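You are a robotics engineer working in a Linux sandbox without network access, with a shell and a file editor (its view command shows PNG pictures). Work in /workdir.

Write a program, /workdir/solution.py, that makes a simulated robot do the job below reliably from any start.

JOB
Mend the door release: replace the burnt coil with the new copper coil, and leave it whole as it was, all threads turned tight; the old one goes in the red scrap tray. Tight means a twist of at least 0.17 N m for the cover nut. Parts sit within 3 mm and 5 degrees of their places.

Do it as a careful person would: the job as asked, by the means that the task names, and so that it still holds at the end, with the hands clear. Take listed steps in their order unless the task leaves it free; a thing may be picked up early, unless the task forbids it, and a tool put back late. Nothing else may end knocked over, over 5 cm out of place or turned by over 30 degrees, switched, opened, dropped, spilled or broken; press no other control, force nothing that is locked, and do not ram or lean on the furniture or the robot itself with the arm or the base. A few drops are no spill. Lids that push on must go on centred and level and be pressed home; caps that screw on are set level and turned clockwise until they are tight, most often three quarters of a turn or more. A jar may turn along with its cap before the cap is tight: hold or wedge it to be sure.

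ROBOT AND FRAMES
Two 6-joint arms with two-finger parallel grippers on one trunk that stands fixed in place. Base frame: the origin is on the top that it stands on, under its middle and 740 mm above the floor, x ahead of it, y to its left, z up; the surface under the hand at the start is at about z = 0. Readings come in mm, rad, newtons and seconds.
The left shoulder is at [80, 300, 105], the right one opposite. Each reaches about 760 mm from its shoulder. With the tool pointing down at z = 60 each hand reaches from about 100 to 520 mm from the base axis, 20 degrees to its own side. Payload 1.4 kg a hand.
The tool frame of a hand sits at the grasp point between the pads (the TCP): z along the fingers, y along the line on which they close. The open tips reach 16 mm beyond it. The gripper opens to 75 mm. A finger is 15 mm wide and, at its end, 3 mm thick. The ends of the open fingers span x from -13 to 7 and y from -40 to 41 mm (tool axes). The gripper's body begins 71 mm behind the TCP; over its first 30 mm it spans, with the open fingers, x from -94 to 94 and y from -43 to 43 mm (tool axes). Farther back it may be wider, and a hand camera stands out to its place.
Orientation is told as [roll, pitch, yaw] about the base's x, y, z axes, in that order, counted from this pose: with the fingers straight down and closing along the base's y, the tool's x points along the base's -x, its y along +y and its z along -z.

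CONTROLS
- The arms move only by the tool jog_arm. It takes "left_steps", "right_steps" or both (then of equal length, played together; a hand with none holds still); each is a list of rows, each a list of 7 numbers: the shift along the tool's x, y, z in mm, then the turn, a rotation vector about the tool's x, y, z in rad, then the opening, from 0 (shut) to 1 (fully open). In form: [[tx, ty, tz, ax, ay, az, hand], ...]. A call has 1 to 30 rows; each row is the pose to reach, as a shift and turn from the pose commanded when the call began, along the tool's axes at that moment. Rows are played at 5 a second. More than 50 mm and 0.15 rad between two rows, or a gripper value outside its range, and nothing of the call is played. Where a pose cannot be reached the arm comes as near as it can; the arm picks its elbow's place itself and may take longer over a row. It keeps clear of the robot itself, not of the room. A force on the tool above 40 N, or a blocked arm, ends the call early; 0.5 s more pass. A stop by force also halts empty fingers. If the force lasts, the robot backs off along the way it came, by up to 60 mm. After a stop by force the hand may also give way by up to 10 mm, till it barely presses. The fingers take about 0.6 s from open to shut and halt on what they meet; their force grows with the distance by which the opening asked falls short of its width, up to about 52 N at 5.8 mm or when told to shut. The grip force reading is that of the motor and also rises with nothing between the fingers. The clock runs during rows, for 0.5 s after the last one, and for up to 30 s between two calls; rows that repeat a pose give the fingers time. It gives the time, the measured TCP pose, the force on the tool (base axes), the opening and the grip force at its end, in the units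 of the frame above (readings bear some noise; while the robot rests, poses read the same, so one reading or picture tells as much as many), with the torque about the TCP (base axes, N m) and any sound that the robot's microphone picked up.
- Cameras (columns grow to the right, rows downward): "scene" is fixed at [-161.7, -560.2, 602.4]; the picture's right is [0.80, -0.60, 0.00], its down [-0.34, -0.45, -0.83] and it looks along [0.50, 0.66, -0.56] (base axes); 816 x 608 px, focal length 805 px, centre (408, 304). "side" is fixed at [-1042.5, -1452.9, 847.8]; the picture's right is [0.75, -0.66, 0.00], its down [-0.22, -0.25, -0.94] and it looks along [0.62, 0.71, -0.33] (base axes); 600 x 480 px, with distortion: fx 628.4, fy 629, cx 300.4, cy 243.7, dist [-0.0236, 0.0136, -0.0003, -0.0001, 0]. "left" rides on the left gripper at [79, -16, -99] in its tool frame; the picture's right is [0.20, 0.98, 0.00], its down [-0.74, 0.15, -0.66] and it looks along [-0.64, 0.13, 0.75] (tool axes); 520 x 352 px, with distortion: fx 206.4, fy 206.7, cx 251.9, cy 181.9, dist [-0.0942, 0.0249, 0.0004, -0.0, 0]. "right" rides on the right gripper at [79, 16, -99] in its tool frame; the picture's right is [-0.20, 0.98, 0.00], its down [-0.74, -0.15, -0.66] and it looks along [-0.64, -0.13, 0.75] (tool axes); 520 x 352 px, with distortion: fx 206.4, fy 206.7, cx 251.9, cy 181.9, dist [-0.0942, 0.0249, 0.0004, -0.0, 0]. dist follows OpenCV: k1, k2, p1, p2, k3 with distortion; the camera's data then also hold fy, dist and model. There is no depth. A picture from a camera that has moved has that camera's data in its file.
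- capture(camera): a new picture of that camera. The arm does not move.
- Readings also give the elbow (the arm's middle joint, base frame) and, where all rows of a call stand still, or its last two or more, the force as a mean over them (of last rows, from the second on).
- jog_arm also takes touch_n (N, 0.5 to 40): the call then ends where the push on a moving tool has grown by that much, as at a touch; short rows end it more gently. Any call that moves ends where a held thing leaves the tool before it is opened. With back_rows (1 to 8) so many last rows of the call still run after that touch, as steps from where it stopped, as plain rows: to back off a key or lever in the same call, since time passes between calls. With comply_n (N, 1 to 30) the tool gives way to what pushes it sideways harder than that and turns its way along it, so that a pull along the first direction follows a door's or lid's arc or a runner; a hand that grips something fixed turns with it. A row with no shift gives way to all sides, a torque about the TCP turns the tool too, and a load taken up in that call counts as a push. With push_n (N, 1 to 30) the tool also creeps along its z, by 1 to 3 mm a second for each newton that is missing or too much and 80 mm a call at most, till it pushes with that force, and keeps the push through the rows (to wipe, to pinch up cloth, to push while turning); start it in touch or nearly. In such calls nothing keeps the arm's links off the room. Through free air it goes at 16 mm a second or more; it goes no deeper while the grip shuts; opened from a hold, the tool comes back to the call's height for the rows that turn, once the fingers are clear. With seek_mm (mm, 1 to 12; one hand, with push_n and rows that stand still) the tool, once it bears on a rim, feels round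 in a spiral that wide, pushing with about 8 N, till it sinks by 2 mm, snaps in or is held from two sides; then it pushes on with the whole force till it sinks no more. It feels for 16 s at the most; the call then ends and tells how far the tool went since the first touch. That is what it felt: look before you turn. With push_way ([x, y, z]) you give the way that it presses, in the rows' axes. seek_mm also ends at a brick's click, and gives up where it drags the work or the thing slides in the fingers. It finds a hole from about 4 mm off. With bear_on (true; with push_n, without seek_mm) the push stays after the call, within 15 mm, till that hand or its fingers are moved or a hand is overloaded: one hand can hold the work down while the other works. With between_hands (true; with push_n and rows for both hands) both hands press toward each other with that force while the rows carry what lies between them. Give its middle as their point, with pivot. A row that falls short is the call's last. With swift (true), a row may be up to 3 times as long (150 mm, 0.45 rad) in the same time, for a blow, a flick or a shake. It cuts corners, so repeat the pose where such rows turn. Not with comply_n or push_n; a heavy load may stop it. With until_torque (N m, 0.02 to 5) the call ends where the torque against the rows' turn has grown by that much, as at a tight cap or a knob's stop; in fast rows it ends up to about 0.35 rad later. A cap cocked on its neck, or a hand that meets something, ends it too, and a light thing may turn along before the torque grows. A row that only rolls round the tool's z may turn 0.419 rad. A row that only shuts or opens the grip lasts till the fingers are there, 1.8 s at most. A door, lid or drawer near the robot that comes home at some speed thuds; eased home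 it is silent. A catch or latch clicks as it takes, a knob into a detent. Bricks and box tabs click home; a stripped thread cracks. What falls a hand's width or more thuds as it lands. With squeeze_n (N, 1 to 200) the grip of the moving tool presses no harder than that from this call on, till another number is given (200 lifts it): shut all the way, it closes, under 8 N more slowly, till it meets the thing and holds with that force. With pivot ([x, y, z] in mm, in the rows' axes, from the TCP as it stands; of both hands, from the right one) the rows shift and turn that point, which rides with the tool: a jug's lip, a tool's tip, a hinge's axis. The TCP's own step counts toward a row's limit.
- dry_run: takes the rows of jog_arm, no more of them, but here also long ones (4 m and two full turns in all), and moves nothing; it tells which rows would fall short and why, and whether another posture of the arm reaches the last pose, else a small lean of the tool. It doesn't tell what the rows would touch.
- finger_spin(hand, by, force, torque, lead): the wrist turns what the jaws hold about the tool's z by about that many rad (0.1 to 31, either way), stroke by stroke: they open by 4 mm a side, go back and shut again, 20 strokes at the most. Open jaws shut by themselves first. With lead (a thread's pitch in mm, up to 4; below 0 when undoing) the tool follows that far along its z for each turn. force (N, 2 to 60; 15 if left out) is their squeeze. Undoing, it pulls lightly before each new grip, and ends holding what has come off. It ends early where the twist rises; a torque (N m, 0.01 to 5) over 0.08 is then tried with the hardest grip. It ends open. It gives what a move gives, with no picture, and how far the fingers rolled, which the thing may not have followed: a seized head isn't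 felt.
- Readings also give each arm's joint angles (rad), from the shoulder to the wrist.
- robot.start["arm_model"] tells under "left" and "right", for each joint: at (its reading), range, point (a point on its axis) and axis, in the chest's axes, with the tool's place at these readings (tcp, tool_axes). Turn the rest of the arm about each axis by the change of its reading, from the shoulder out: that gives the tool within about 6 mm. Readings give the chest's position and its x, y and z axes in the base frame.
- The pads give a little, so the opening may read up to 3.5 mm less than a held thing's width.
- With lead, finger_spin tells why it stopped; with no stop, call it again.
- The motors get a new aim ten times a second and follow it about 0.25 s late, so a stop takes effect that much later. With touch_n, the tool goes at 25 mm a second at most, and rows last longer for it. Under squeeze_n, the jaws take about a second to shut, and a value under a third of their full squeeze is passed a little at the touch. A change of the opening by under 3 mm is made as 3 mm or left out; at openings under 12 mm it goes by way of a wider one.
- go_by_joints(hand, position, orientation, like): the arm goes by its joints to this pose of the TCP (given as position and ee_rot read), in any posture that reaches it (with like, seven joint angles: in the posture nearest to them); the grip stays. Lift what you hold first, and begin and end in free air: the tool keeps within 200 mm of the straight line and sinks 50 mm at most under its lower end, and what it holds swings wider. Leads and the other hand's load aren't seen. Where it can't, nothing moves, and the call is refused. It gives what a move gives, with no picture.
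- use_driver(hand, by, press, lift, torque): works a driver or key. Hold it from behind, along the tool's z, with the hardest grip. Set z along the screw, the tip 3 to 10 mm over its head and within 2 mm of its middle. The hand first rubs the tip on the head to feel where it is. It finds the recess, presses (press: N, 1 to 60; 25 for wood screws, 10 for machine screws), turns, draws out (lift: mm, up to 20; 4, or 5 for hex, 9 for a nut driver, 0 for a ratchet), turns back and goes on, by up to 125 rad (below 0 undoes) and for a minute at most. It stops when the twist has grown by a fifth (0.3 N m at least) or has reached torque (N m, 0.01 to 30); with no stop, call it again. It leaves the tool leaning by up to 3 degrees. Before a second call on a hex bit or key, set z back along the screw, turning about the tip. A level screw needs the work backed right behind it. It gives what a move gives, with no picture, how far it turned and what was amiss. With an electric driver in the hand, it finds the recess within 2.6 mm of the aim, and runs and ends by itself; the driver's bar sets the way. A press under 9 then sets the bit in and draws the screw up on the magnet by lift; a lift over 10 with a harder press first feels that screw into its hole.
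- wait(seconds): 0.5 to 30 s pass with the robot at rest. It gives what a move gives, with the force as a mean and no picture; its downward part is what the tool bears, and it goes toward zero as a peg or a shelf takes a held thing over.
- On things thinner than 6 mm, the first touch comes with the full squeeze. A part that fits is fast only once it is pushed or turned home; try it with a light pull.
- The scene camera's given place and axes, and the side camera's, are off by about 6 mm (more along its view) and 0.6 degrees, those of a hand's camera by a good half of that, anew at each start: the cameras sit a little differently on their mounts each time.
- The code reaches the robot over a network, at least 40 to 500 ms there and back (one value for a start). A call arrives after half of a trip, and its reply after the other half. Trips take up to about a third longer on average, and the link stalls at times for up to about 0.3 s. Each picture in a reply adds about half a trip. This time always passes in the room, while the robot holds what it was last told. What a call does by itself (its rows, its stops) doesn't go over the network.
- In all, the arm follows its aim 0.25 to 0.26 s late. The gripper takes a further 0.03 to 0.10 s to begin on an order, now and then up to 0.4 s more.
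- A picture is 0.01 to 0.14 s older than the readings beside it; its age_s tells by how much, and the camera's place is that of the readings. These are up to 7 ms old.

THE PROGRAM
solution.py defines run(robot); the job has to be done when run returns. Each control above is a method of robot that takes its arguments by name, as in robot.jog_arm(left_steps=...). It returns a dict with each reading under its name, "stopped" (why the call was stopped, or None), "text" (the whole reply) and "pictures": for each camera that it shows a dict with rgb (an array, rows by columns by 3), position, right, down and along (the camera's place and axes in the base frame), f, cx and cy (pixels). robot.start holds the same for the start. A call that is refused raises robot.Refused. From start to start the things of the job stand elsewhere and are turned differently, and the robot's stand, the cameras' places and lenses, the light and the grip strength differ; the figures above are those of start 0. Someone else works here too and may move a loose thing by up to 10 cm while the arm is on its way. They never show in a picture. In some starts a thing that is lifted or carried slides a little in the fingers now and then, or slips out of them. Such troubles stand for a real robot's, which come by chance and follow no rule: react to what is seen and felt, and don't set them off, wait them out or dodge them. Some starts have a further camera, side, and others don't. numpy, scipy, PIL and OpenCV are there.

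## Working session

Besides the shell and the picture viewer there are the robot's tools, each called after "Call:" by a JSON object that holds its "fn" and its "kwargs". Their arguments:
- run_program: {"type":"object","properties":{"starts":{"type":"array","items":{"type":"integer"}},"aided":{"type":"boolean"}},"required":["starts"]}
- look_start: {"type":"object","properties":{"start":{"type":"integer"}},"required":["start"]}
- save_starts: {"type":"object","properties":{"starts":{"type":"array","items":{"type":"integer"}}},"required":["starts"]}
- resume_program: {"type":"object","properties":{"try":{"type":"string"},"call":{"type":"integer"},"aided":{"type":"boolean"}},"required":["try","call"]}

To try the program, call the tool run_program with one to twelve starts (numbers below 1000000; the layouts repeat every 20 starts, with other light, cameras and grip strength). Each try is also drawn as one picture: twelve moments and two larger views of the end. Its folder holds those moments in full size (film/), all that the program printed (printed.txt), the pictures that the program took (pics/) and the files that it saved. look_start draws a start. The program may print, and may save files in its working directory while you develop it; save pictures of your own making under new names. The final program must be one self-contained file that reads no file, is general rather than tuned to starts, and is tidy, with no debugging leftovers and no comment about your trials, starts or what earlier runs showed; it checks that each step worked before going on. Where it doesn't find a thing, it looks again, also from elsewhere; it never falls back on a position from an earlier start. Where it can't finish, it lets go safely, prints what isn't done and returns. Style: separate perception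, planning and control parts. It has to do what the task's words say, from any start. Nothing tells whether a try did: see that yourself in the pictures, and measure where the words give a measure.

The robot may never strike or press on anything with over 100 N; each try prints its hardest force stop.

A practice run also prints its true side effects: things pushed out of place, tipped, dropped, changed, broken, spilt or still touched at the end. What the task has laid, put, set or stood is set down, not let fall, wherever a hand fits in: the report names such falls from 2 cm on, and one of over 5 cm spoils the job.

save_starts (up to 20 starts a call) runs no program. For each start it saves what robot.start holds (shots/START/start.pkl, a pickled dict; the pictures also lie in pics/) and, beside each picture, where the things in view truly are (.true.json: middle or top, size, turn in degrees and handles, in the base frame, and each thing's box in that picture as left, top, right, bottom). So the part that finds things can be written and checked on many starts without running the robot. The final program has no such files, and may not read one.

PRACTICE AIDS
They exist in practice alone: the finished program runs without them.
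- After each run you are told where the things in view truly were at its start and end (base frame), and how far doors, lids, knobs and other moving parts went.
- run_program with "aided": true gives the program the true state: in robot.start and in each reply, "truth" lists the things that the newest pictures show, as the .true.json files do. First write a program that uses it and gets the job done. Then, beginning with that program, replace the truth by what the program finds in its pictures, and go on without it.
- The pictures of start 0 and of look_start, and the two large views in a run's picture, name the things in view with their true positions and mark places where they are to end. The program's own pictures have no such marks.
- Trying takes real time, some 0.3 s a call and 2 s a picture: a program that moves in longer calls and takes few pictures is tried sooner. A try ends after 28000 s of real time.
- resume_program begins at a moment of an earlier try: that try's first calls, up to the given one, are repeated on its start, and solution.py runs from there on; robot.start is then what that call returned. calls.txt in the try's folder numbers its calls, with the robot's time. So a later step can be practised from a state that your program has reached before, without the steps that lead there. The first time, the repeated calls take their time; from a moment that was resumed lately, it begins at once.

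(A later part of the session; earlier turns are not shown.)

View /workdir/dev/b.png

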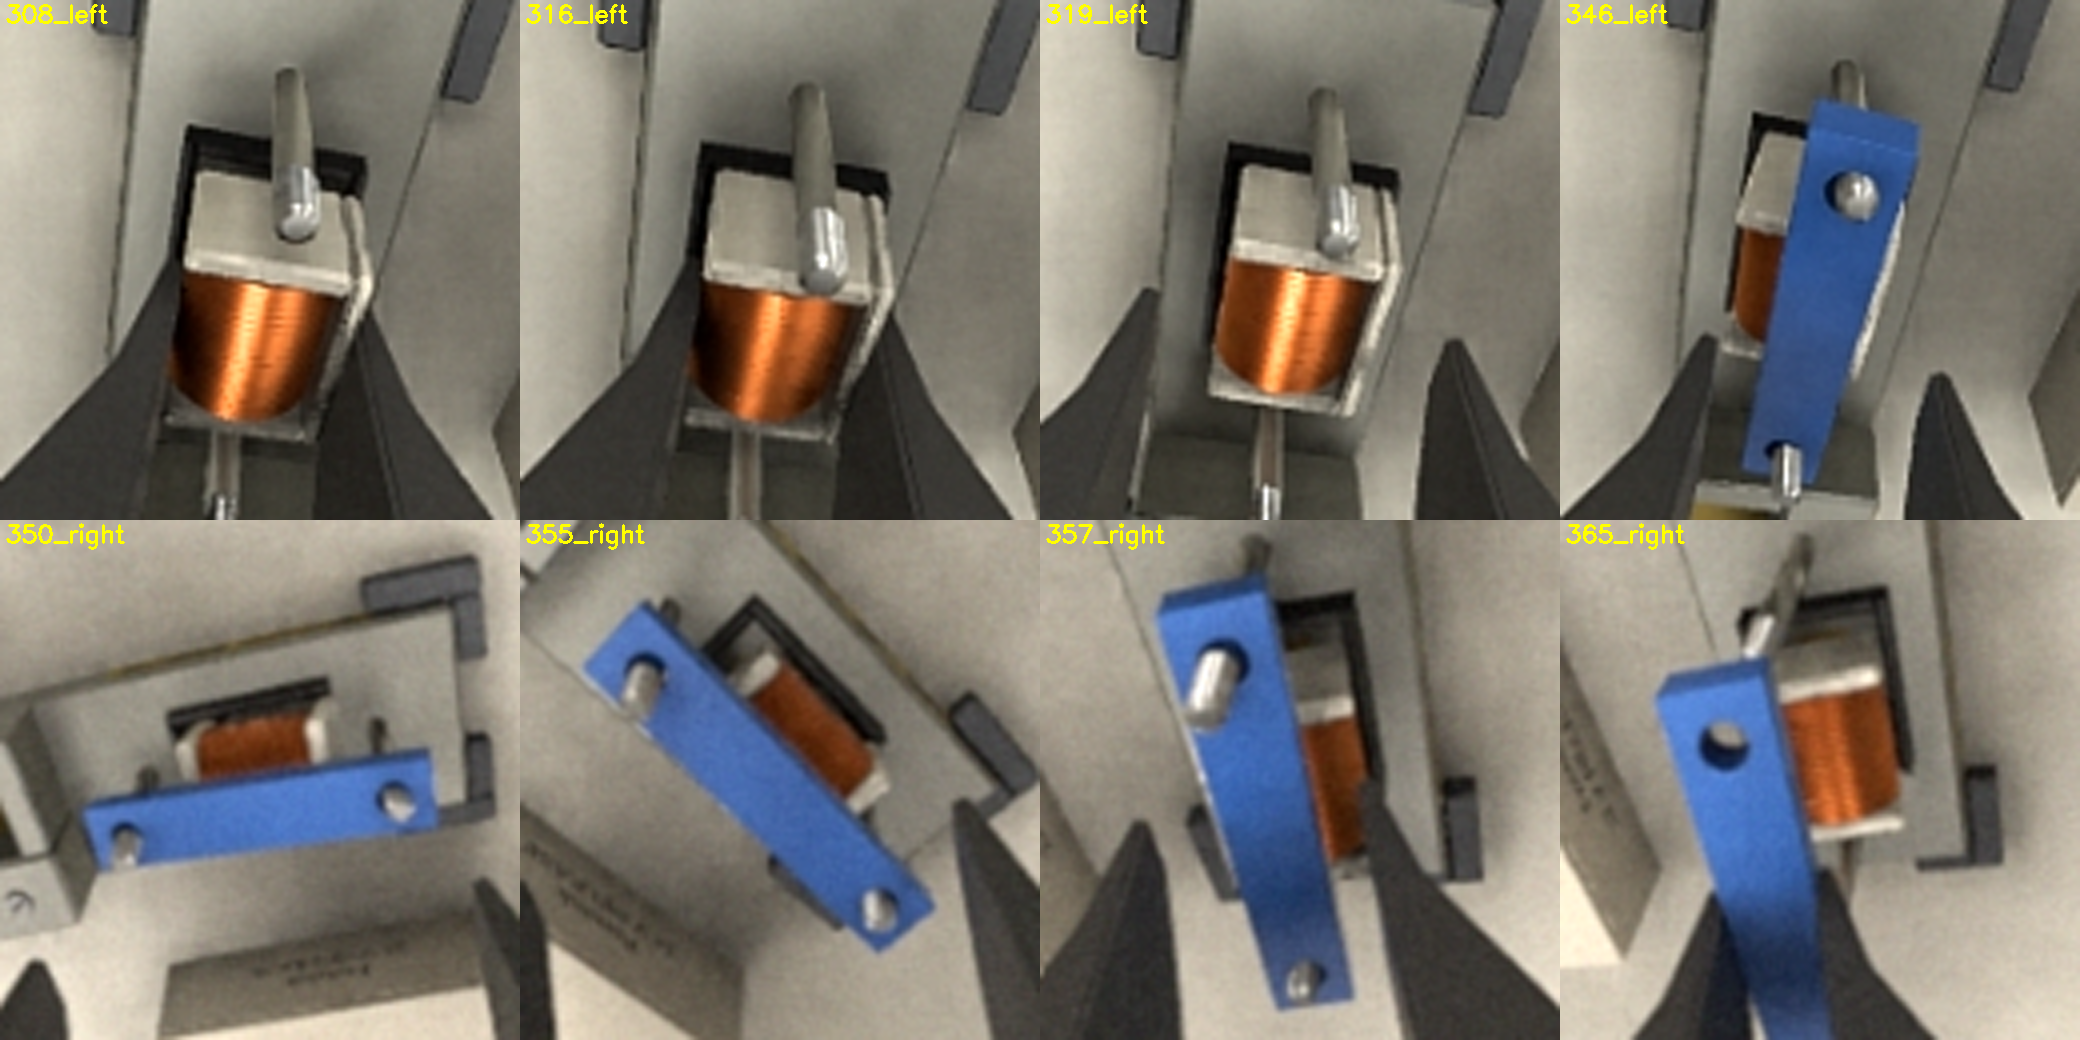

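```bash
cd /workdir && cat src/2_things.py
```

```text
# ------------------------------------------------------------------------------------------------
# Models of the things
# ------------------------------------------------------------------------------------------------

GREEN, BOARD, CREAM, WHITE = (98, 130, 106), (200, 195, 180), (205, 196, 172), (215, 208, 195)
SLATE, STEEL, BLACK, BROWN = (68, 69, 72), (140, 140, 132), (52, 50, 50), (90, 66, 50)
GOLD, COPPER, BLUE, RED = (215, 160, 50), (178, 88, 36), (64, 102, 176), (166, 52, 50)
SHADE = (136, 130, 119)

BOARD_TOP, BOARD_X, BOARD_Y = 8.0, (-115.0, 153.8), (-360.0, 339.2)
TRAY_FLOOR = 4.0
STUD_Y, STUD_TOP, PITCH = 32.0, 72.0, 1.0
LENGTHWISE = -np.pi / 2

# The ways in which parts can lie, each told by the part's own direction that then points up.
UPRIGHT, ON_SIDE, ON_END, UPSIDE_DOWN = BOX_RESTS = np.array([UP, ACROSS, [1, 0, 0], -UP])
NUT_RESTS = np.array([[0, np.sin(angle), np.cos(angle)] for angle in np.radians([0, 53, 84, 180])])


class Solid:
    """A convex body between a lower and an upper outline, with points along its edges.

    `trust` weighs its edges in a fit; below zero, it also voids the edges that border on it.
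    """

    def __init__(self, lower, upper, z0, z1, colour, frame=None, smooth=False, step=2.5, trust=1.0):
        frame = np.eye(4) if frame is None else frame
        count = len(lower)
        low = np.c_[np.array(lower, float), np.full(count, z0)]
        high = np.c_[np.array(upper, float), np.full(count, z1)]
        sides = np.cross(np.roll(low, -1, 0) - low, high - low)
        sides /= np.linalg.norm(sides, axis=1)[:, None]
        self.normals = np.vstack([sides, [0, 0, 1], [0, 0, -1]]) @ frame[:3, :3].T
        self.offsets = np.r_[(sides * low).sum(1), z1, -z0] + self.normals @ frame[:3, 3]
        low, high = transform(frame, low), transform(frame, high)
        self.corners = np.vstack([low, high])
        self.middle = self.corners.mean(0)
        self.radius = np.linalg.norm(self.corners - self.middle, axis=1).max()
        self.colour, self.trust = np.array(colour, float), trust

        rows = []
        for i in range(count if trust > 0 else 0):
            following = (i + 1) % count
            for a, b, other_face, rounded in ((high[i], high[following], count, False),
                                              (low[i], low[following], count + 1, False),
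                                              (low[i], high[i], (i - 1) % count, smooth)):
                length = np.linalg.norm(b - a)
                n = max(1, round(length / step))
                rows += [np.r_[a + (b - a) * (k + 0.5) / n, (b - a) / n, i, other_face, rounded]
                         for k in range(n)]
        rows = np.reshape(rows, (-1, 9))
        self.points, self.strides = rows[:, :3], rows[:, 3:6]
        self.faces, self.rounded = rows[:, 6:8].astype(int), rows[:, 8] > 0

    def moved(self, frame):
        other = copy.copy(self)
        other.normals, other.strides = self.normals @ frame[:3, :3].T, self.strides @ frame[:3, :3].T
        other.offsets = self.offsets + other.normals @ frame[:3, 3]
        other.points, other.corners, other.middle = (
            transform(frame, points) for points in (self.points, self.corners, self.middle))
        return other

    def edges_facing(self, eye):
        front = (self.normals @ eye > self.offsets)[self.faces]
        return np.where(self.rounded, front[:, 0] ^ front[:, 1], front[:, 0] | front[:, 1])

    def hit(self, eye, rays):
        """The distance along each ray to the solid, and the face that it meets."""
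        slope = rays @ self.normals.T
        reach = (self.offsets - self.normals @ eye) / np.where(slope == 0, 1e-12, slope)
        entering = np.where(slope < 0, reach, -np.inf)
        near, far = entering.max(1), np.where(slope >= 0, reach, np.inf).min(1)
        return np.where((near < far) & (near > 0), near, np.inf), entering.argmax(1)


def rectangle(xs, ys):
    (x0, x1), (y0, y1) = sorted(xs), sorted(ys)
    return [[x0, y0], [x1, y0], [x1, y1], [x0, y1]]


def box(xs, ys, zs, colour, **options):
    return Solid(rectangle(xs, ys), rectangle(xs, ys), *zs, colour, **options)


def cylinder(x, y, radius, zs, colour, sides=24, **options):
    angles = np.arange(sides) * 2 * np.pi / sides
    radius *= 2 / (1 + np.cos(np.pi / sides))
    outline = np.c_[x + radius * np.cos(angles), y + radius * np.sin(angles)]
    return Solid(outline, outline, *zs, colour, smooth=True, **options)


def bench_solids():
    """The mat, the board, the jig and the release's body in it."""
    solids = [box((-175, 180), (-420, 400), (-5, 0), GREEN, trust=0),
              box(BOARD_X, BOARD_Y, (0, BOARD_TOP), BOARD, step=6, trust=0.7),
              box((-26.9, 26.9), (-115, 55.3), (8, 20), STEEL, trust=0.6),
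              box((-26.8, 5.8), (-115.3, -107), (20, 47.4), STEEL, trust=0.6),
              box((-26.8, 5.8), (-63.8, -56.3), (20, 47.4), STEEL, trust=0.6),
              box((5.8, 26.9), (-115.3, -56.2), (20, 47), STEEL, trust=0.6),
              box((-25, 5.8), (-107, -63.8), (20, 44), GOLD, trust=-1)]
    for s in (-1, 1):
        solids += [box((27.3 * s, 35.6 * s), (-123.9, -94.1), (8, 15), SLATE),
                   box((27.3 * s, 35.6 * s), (33.8, 63.8), (8, 15), SLATE),
                   box((11.2 * s, 27.3 * s), (-123.9, -115.5), (8, 15), SLATE),
                   box((11.2 * s, 27.3 * s), (55.5, 63.8), (8, 15), SLATE),
                   box((13.6 * s, 16.55 * s), (-21.55, 21.55), (20, 27), BLACK),
                   box((-13.6, 13.6), (18.6 * s, 21.55 * s), (20, 27), BLACK),
                   box((-6, 6), (7 * s, 13 * s), (20, 20.1), GOLD, step=1.5),
                   cylinder(0, STUD_Y * s, 3, (20, STUD_TOP), STEEL, sides=10, trust=-1)]
    return solids


def board_rim():
    """A screen over the board's outline, which would pass for the edge of a pale part."""
    strips = [((x - 7, x + 7), BOARD_Y) for x in BOARD_X] + [(BOARD_X, (y - 9, y + 9)) for y in BOARD_Y]
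    return [box(xs, ys, (0, BOARD_TOP + 0.1), BOARD, trust=-1) for xs, ys in strips]


def holes(radius, top):
    return [cylinder(s * STUD_Y, 0, radius, (top - 1, top + 0.02), (25, 25, 30), sides=16)
            for s in (-1, 1)]


def nut_solids():
    """A cover nut's head, the crown on it, the collar under it and the bore in that."""
    return [cylinder(0, 0, 11.8, (5.3, 14.5), BLACK), cylinder(0, 0, 8, (14.5, 16), BLACK, trust=0),
            cylinder(0, 0, 7.4, (0, 5.3), BLACK),
            cylinder(0, 0, 3, (-0.02, 1), (8, 8, 8), sides=16, trust=2)]


def cover_solids():
    """The cover's shell, the shade in its open underside and the holes for the studs."""
    return [box((-54, 54), (-27, 27), (0, 42), CREAM), box((-51, 51), (-24, 24), (-0.02, 1), SHADE),
            *holes(3.8, 42)]


def coil_solids(winding, bobbin):
    along_x = pose([0, 0, 14.2], rotation([0, np.pi / 2, 0]))
    return [cylinder(0, 0, 12.9, (-14.2, 14.2), winding, frame=along_x),
            box((-14.2, 14.2), (-12.9, 12.9), (0, 2), bobbin),
            *(box((14.2 * s, 18.15 * s), (-12.9, 12.9), (0, 27), bobbin) for s in (-1, 1))]


def tray_solids():
    solids = [box((-53, 53), (-48, 48), (0, TRAY_FLOOR), RED, trust=0)]
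    for s in (-1, 1):
        solids += [box((-55, 55), (48 * s, 50 * s), (0, 26.5), RED, step=4),
                   box((53 * s, 55 * s), (-48, 48), (0, 26.5), RED, step=4)]
    return solids


# Sections of a finger from its tip up: height, extent along x, inner and outer face along y.
FINGER = np.array([[-16.0, -4.8, 5.4, 0.25, 2.32],
                   [-11.1, -6.3, 9.6, -0.05, 3.03],
                   [5.5, -5.5, 24.2, 0.38, 5.37],
                   [45.0, -7.2, 58.8, 2.71, 19.28]])


def gripper_solids(opening, swell=0.0, trust=1.0):
    solids = [box((-40, 94), (-90, 90), (66, 110), BLACK, trust=-1)]
    for s in (-1, 1):
        sections = [rectangle((x0 - swell, x1 + swell),
                              (s * (opening / 2 + inner - swell), s * (opening / 2 + outer + swell)))
                    for _, x0, x1, inner, outer in FINGER]
        for i, share in enumerate((1, 1, 0.5)):
            solids.append(Solid(sections[i], sections[i + 1], FINGER[i, 0] - swell,
                                FINGER[i + 1, 0], BLACK, step=1.5, trust=trust * share))
        solids.append(box((-10, 80), (s * (opening / 2 - 1), s * (opening / 2 + 30)), (40, 75),
                          BLACK, trust=-1))
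    return solids


class Part:
    """A loose thing: its shape, how to handle it, and where it is believed to be.

    `rests` are the ways it can lie, `grip` is the height of the grasp point, `lean` how far a hand
    has room to lean at it, `poise` how far its weight lies above its middle, and `catch` how far
    above its seat it stands when it misses the studs or the pocket. `pose` is in the bench frame,
    or in the hand frame while `holder` has it.
    """

    def __init__(self, name, solids, rests=(UPRIGHT,), grip=0.0, squeeze=28, lean=0.62, poise=0.0,
                 seat=None, catch=0.0, hover=None, turns=(0.0,), is_round=False):
        self.name, self.solids, self.rests, self.poise = name, solids, rests, poise
        self.grip, self.squeeze, self.lean = grip, squeeze, lean
        self.seat, self.catch, self.turns, self.is_round = seat, catch, turns, is_round
        self.hover = catch + 3.5 if hover is None else hover
        self.corners = np.vstack([solid.corners for solid in solids])
        self.extent = np.ptp(self.corners, axis=0)
        self.middle = np.array([0, 0, self.extent[2] / 2])
        footprint = grid(*(spaced(-half, half, 9) for half in self.extent[:2] / 2))
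        self.outline = np.vstack([np.c_[footprint, np.full(len(footprint), height)]
                                  for height in (0, self.extent[2])])
        self.shroud = box(*np.transpose(self.middle + np.outer([-1, 1], self.extent / 2 + 3)), BLACK,
                          trust=-1)
        self.pose, self.cov, self.drift = None, None, None
        self.place, self.holder = 'unknown', None
        self.forget_failures()

    @property
    def centre(self):
        return transform(self.pose, self.middle)

    def width(self, grip):
        """Its width between the jaws of a hand at `grip` in its own frame."""
        return self.extent[np.abs(grip[:3, 1]).argmax()]

    def faces(self, up):
        """Its rests and their like round its own z; if it is round, those toward `up`."""
        yaws = [np.arctan2(-up[0], up[1])] if self.is_round else [0, np.pi]
        return [rotation([0, 0, yaw]) @ rest for rest in self.rests for yaw in yaws]

    def stature(self, face):
        """The height of its weight when it lies with `face` up."""
        return ((self.middle + self.poise * UP - self.corners) @ face).max()

    def falls_to(self, up):
        """The face that is up once it has been let go with its own direction `up` upward."""
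        return max(self.faces(up), key=lambda face: face @ up / self.stature(face))

    def turned(self, frame, face, way):
        """A pose of it, turned about its middle till its own direction `face` points along `way`."""
        axes = rotation(aligning(frame[:3, :3] @ face, way)) @ frame[:3, :3]
        return pose(transform(frame, self.middle) - axes @ self.middle, axes)

    def squared(self, frame):
        """Its pose in a hand once the jaws have squared and centred it."""
        if self.is_round:
            frame = frame @ level(yaw=np.arctan2(-frame[1, 0], frame[1, 1]))
        face = max([*np.eye(3), *-np.eye(3)], key=lambda normal: normal @ frame[1, :3])
        return level(y=-transform(frame, self.middle)[1]) @ self.turned(frame, face, ACROSS)

    def lowered(self, frame, floor):
        return raised(frame, floor - transform(frame, self.corners)[:, 2].min())

    def resting(self, frame, floor):
        """The pose into which it falls from `frame` on to the height `floor`."""
        return self.lowered(self.turned(frame, self.falls_to(frame[2, :3]), UP), floor)

    def attitudes(self, rests):
        """Its poses, at all headings, when it lies at the origin in one of these ways."""
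        frames = []
        for rest in rests:
            frame = self.lowered(self.turned(level(*-self.middle), rest, UP), 0)
            spans, flat = np.abs(frame[:3, :3]) @ self.extent, abs(rest[2]) > 0.99
            yaws = spaced(0, np.pi if flat else 2 * np.pi, 12 / np.hypot(*spans[:2]))[1:]
            frames += [level(yaw=yaw) @ frame for yaw in ([0.0] if flat and self.is_round else yaws)]
        return frames

    def looseness(self, frame, flat):
        """The covariance of its points being a mm off `frame`: any way, or only sliding if `flat`."""
        spans, free = np.abs(frame[:3, :3]) @ self.extent, float(not flat)
        turns = np.array([free, free, 1]) / (np.sqrt(spans @ spans - spans ** 2) / 2)
        into = adjoint(pose(self.middle, frame[:3, :3].T))
        return into @ variance(1, 1, free, *turns) @ into.T

    def same_way_round(self, frame):
        """A pose of it or the one half a turn round that looks alike, whichever is nearer its last."""
        last = frame if self.pose is None else self.pose
        return frame if last[:3, 0] @ frame[:3, 0] >= 0 else frame @ level(yaw=np.pi)

    def believe(self, place, frame, cov, drift, holder=None):
        """Sets where it is, how well that is known, and how much that loosens between looks."""
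        self.place, self.pose, self.cov, self.drift, self.holder = place, frame, cov, drift, holder

    def lay(self, frame, flat=True, doubt=1.5):
        """Notes it as lying loose, either `flat` on a face or propped up."""
        looseness = self.looseness(frame, flat)
        self.believe('loose', frame, looseness * doubt ** 2, looseness * 0.1)

    def lose(self, frame):
        self.believe('unknown', frame, None, None)

    def refute(self):
        """Notes that it does not lie as it was believed to."""
        self.refuted.append(self.pose)
        self.lose(self.pose)

    def refutals(self, frame):
        """How often it has turned out not to lie about like this."""
        return sum(np.linalg.norm(transform(other - frame, self.middle)) < 8
                   and other[:3, 2] @ frame[:3, 2] > 0.9 for other in self.refuted)

    def forget_failures(self):
        self.failed_grips, self.refuted, self.drags = [], [], 0

    def mount(self, height=0.0):
        rise = 0.5 if self.is_round else 0.0
        self.believe('mounted', raised(self.seat, height), variance(0.4, 0.4, rise, 0, 0, 0.004),
                     variance(0.03, 0.03, rise, 0, 0, 0))


class World:
    """All the things of the job."""

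    def __init__(self):
        def seat(height, y=0.0):
            return level(0, y, height, LENGTHWISE)

        def nut(y):
            return Part('cover nut', nut_solids(), NUT_RESTS, 19.5, squeeze=200, seat=seat(62, y),
                        catch=10, turns=(0.0, np.pi / 2, np.pi), is_round=True)

        def coil(name, winding, bobbin):
            return Part(name, coil_solids(winding, bobbin), BOX_RESTS, 28, seat=seat(20), catch=7.5,
                        turns=(0.0, np.pi))

        self.bench = bench_solids()
        self.nuts = [nut(STUD_Y), nut(-STUD_Y)]
        self.cover = Part('cover', cover_solids(), BOX_RESTS, 32, lean=0.79, poise=6, seat=seat(20),
                          catch=14, hover=31)
        self.bar = Part('retainer bar', [box((-41, 41), (-8, 8), (0, 9), BLUE)] + holes(3.6, 9),
                        (UPRIGHT, ON_SIDE), 20, seat=seat(48), catch=24)
        self.burnt = coil('burnt coil', (46, 42, 40), BROWN)
        self.coil = coil('new coil', COPPER, WHITE)
        self.tray = Part('scrap tray', tray_solids())
        self.parts = self.nuts + [self.cover, self.bar, self.burnt, self.coil, self.tray]
        for part in self.nuts + [self.cover, self.bar, self.burnt]:
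            part.mount()

    def standing(self, *besides):
        """The parts whose place on the bench is known."""
        return [part for part in self.parts
                if part.place in ('mounted', 'loose') and part not in besides]

    def astray(self, *besides):
        """The parts that have been lost sight of."""
        return [part for part in self.parts
                if part.place == 'unknown' and part.pose is not None and part not in besides]

    def held(self):
        return [part for part in self.parts if part.place == 'held']

    def in_tray(self, part):
        return part.place == self.tray.place == 'loose' and bool(
            (np.abs(transform(inverse(self.tray.pose), part.centre)) < (44, 39, 26)).all())
```

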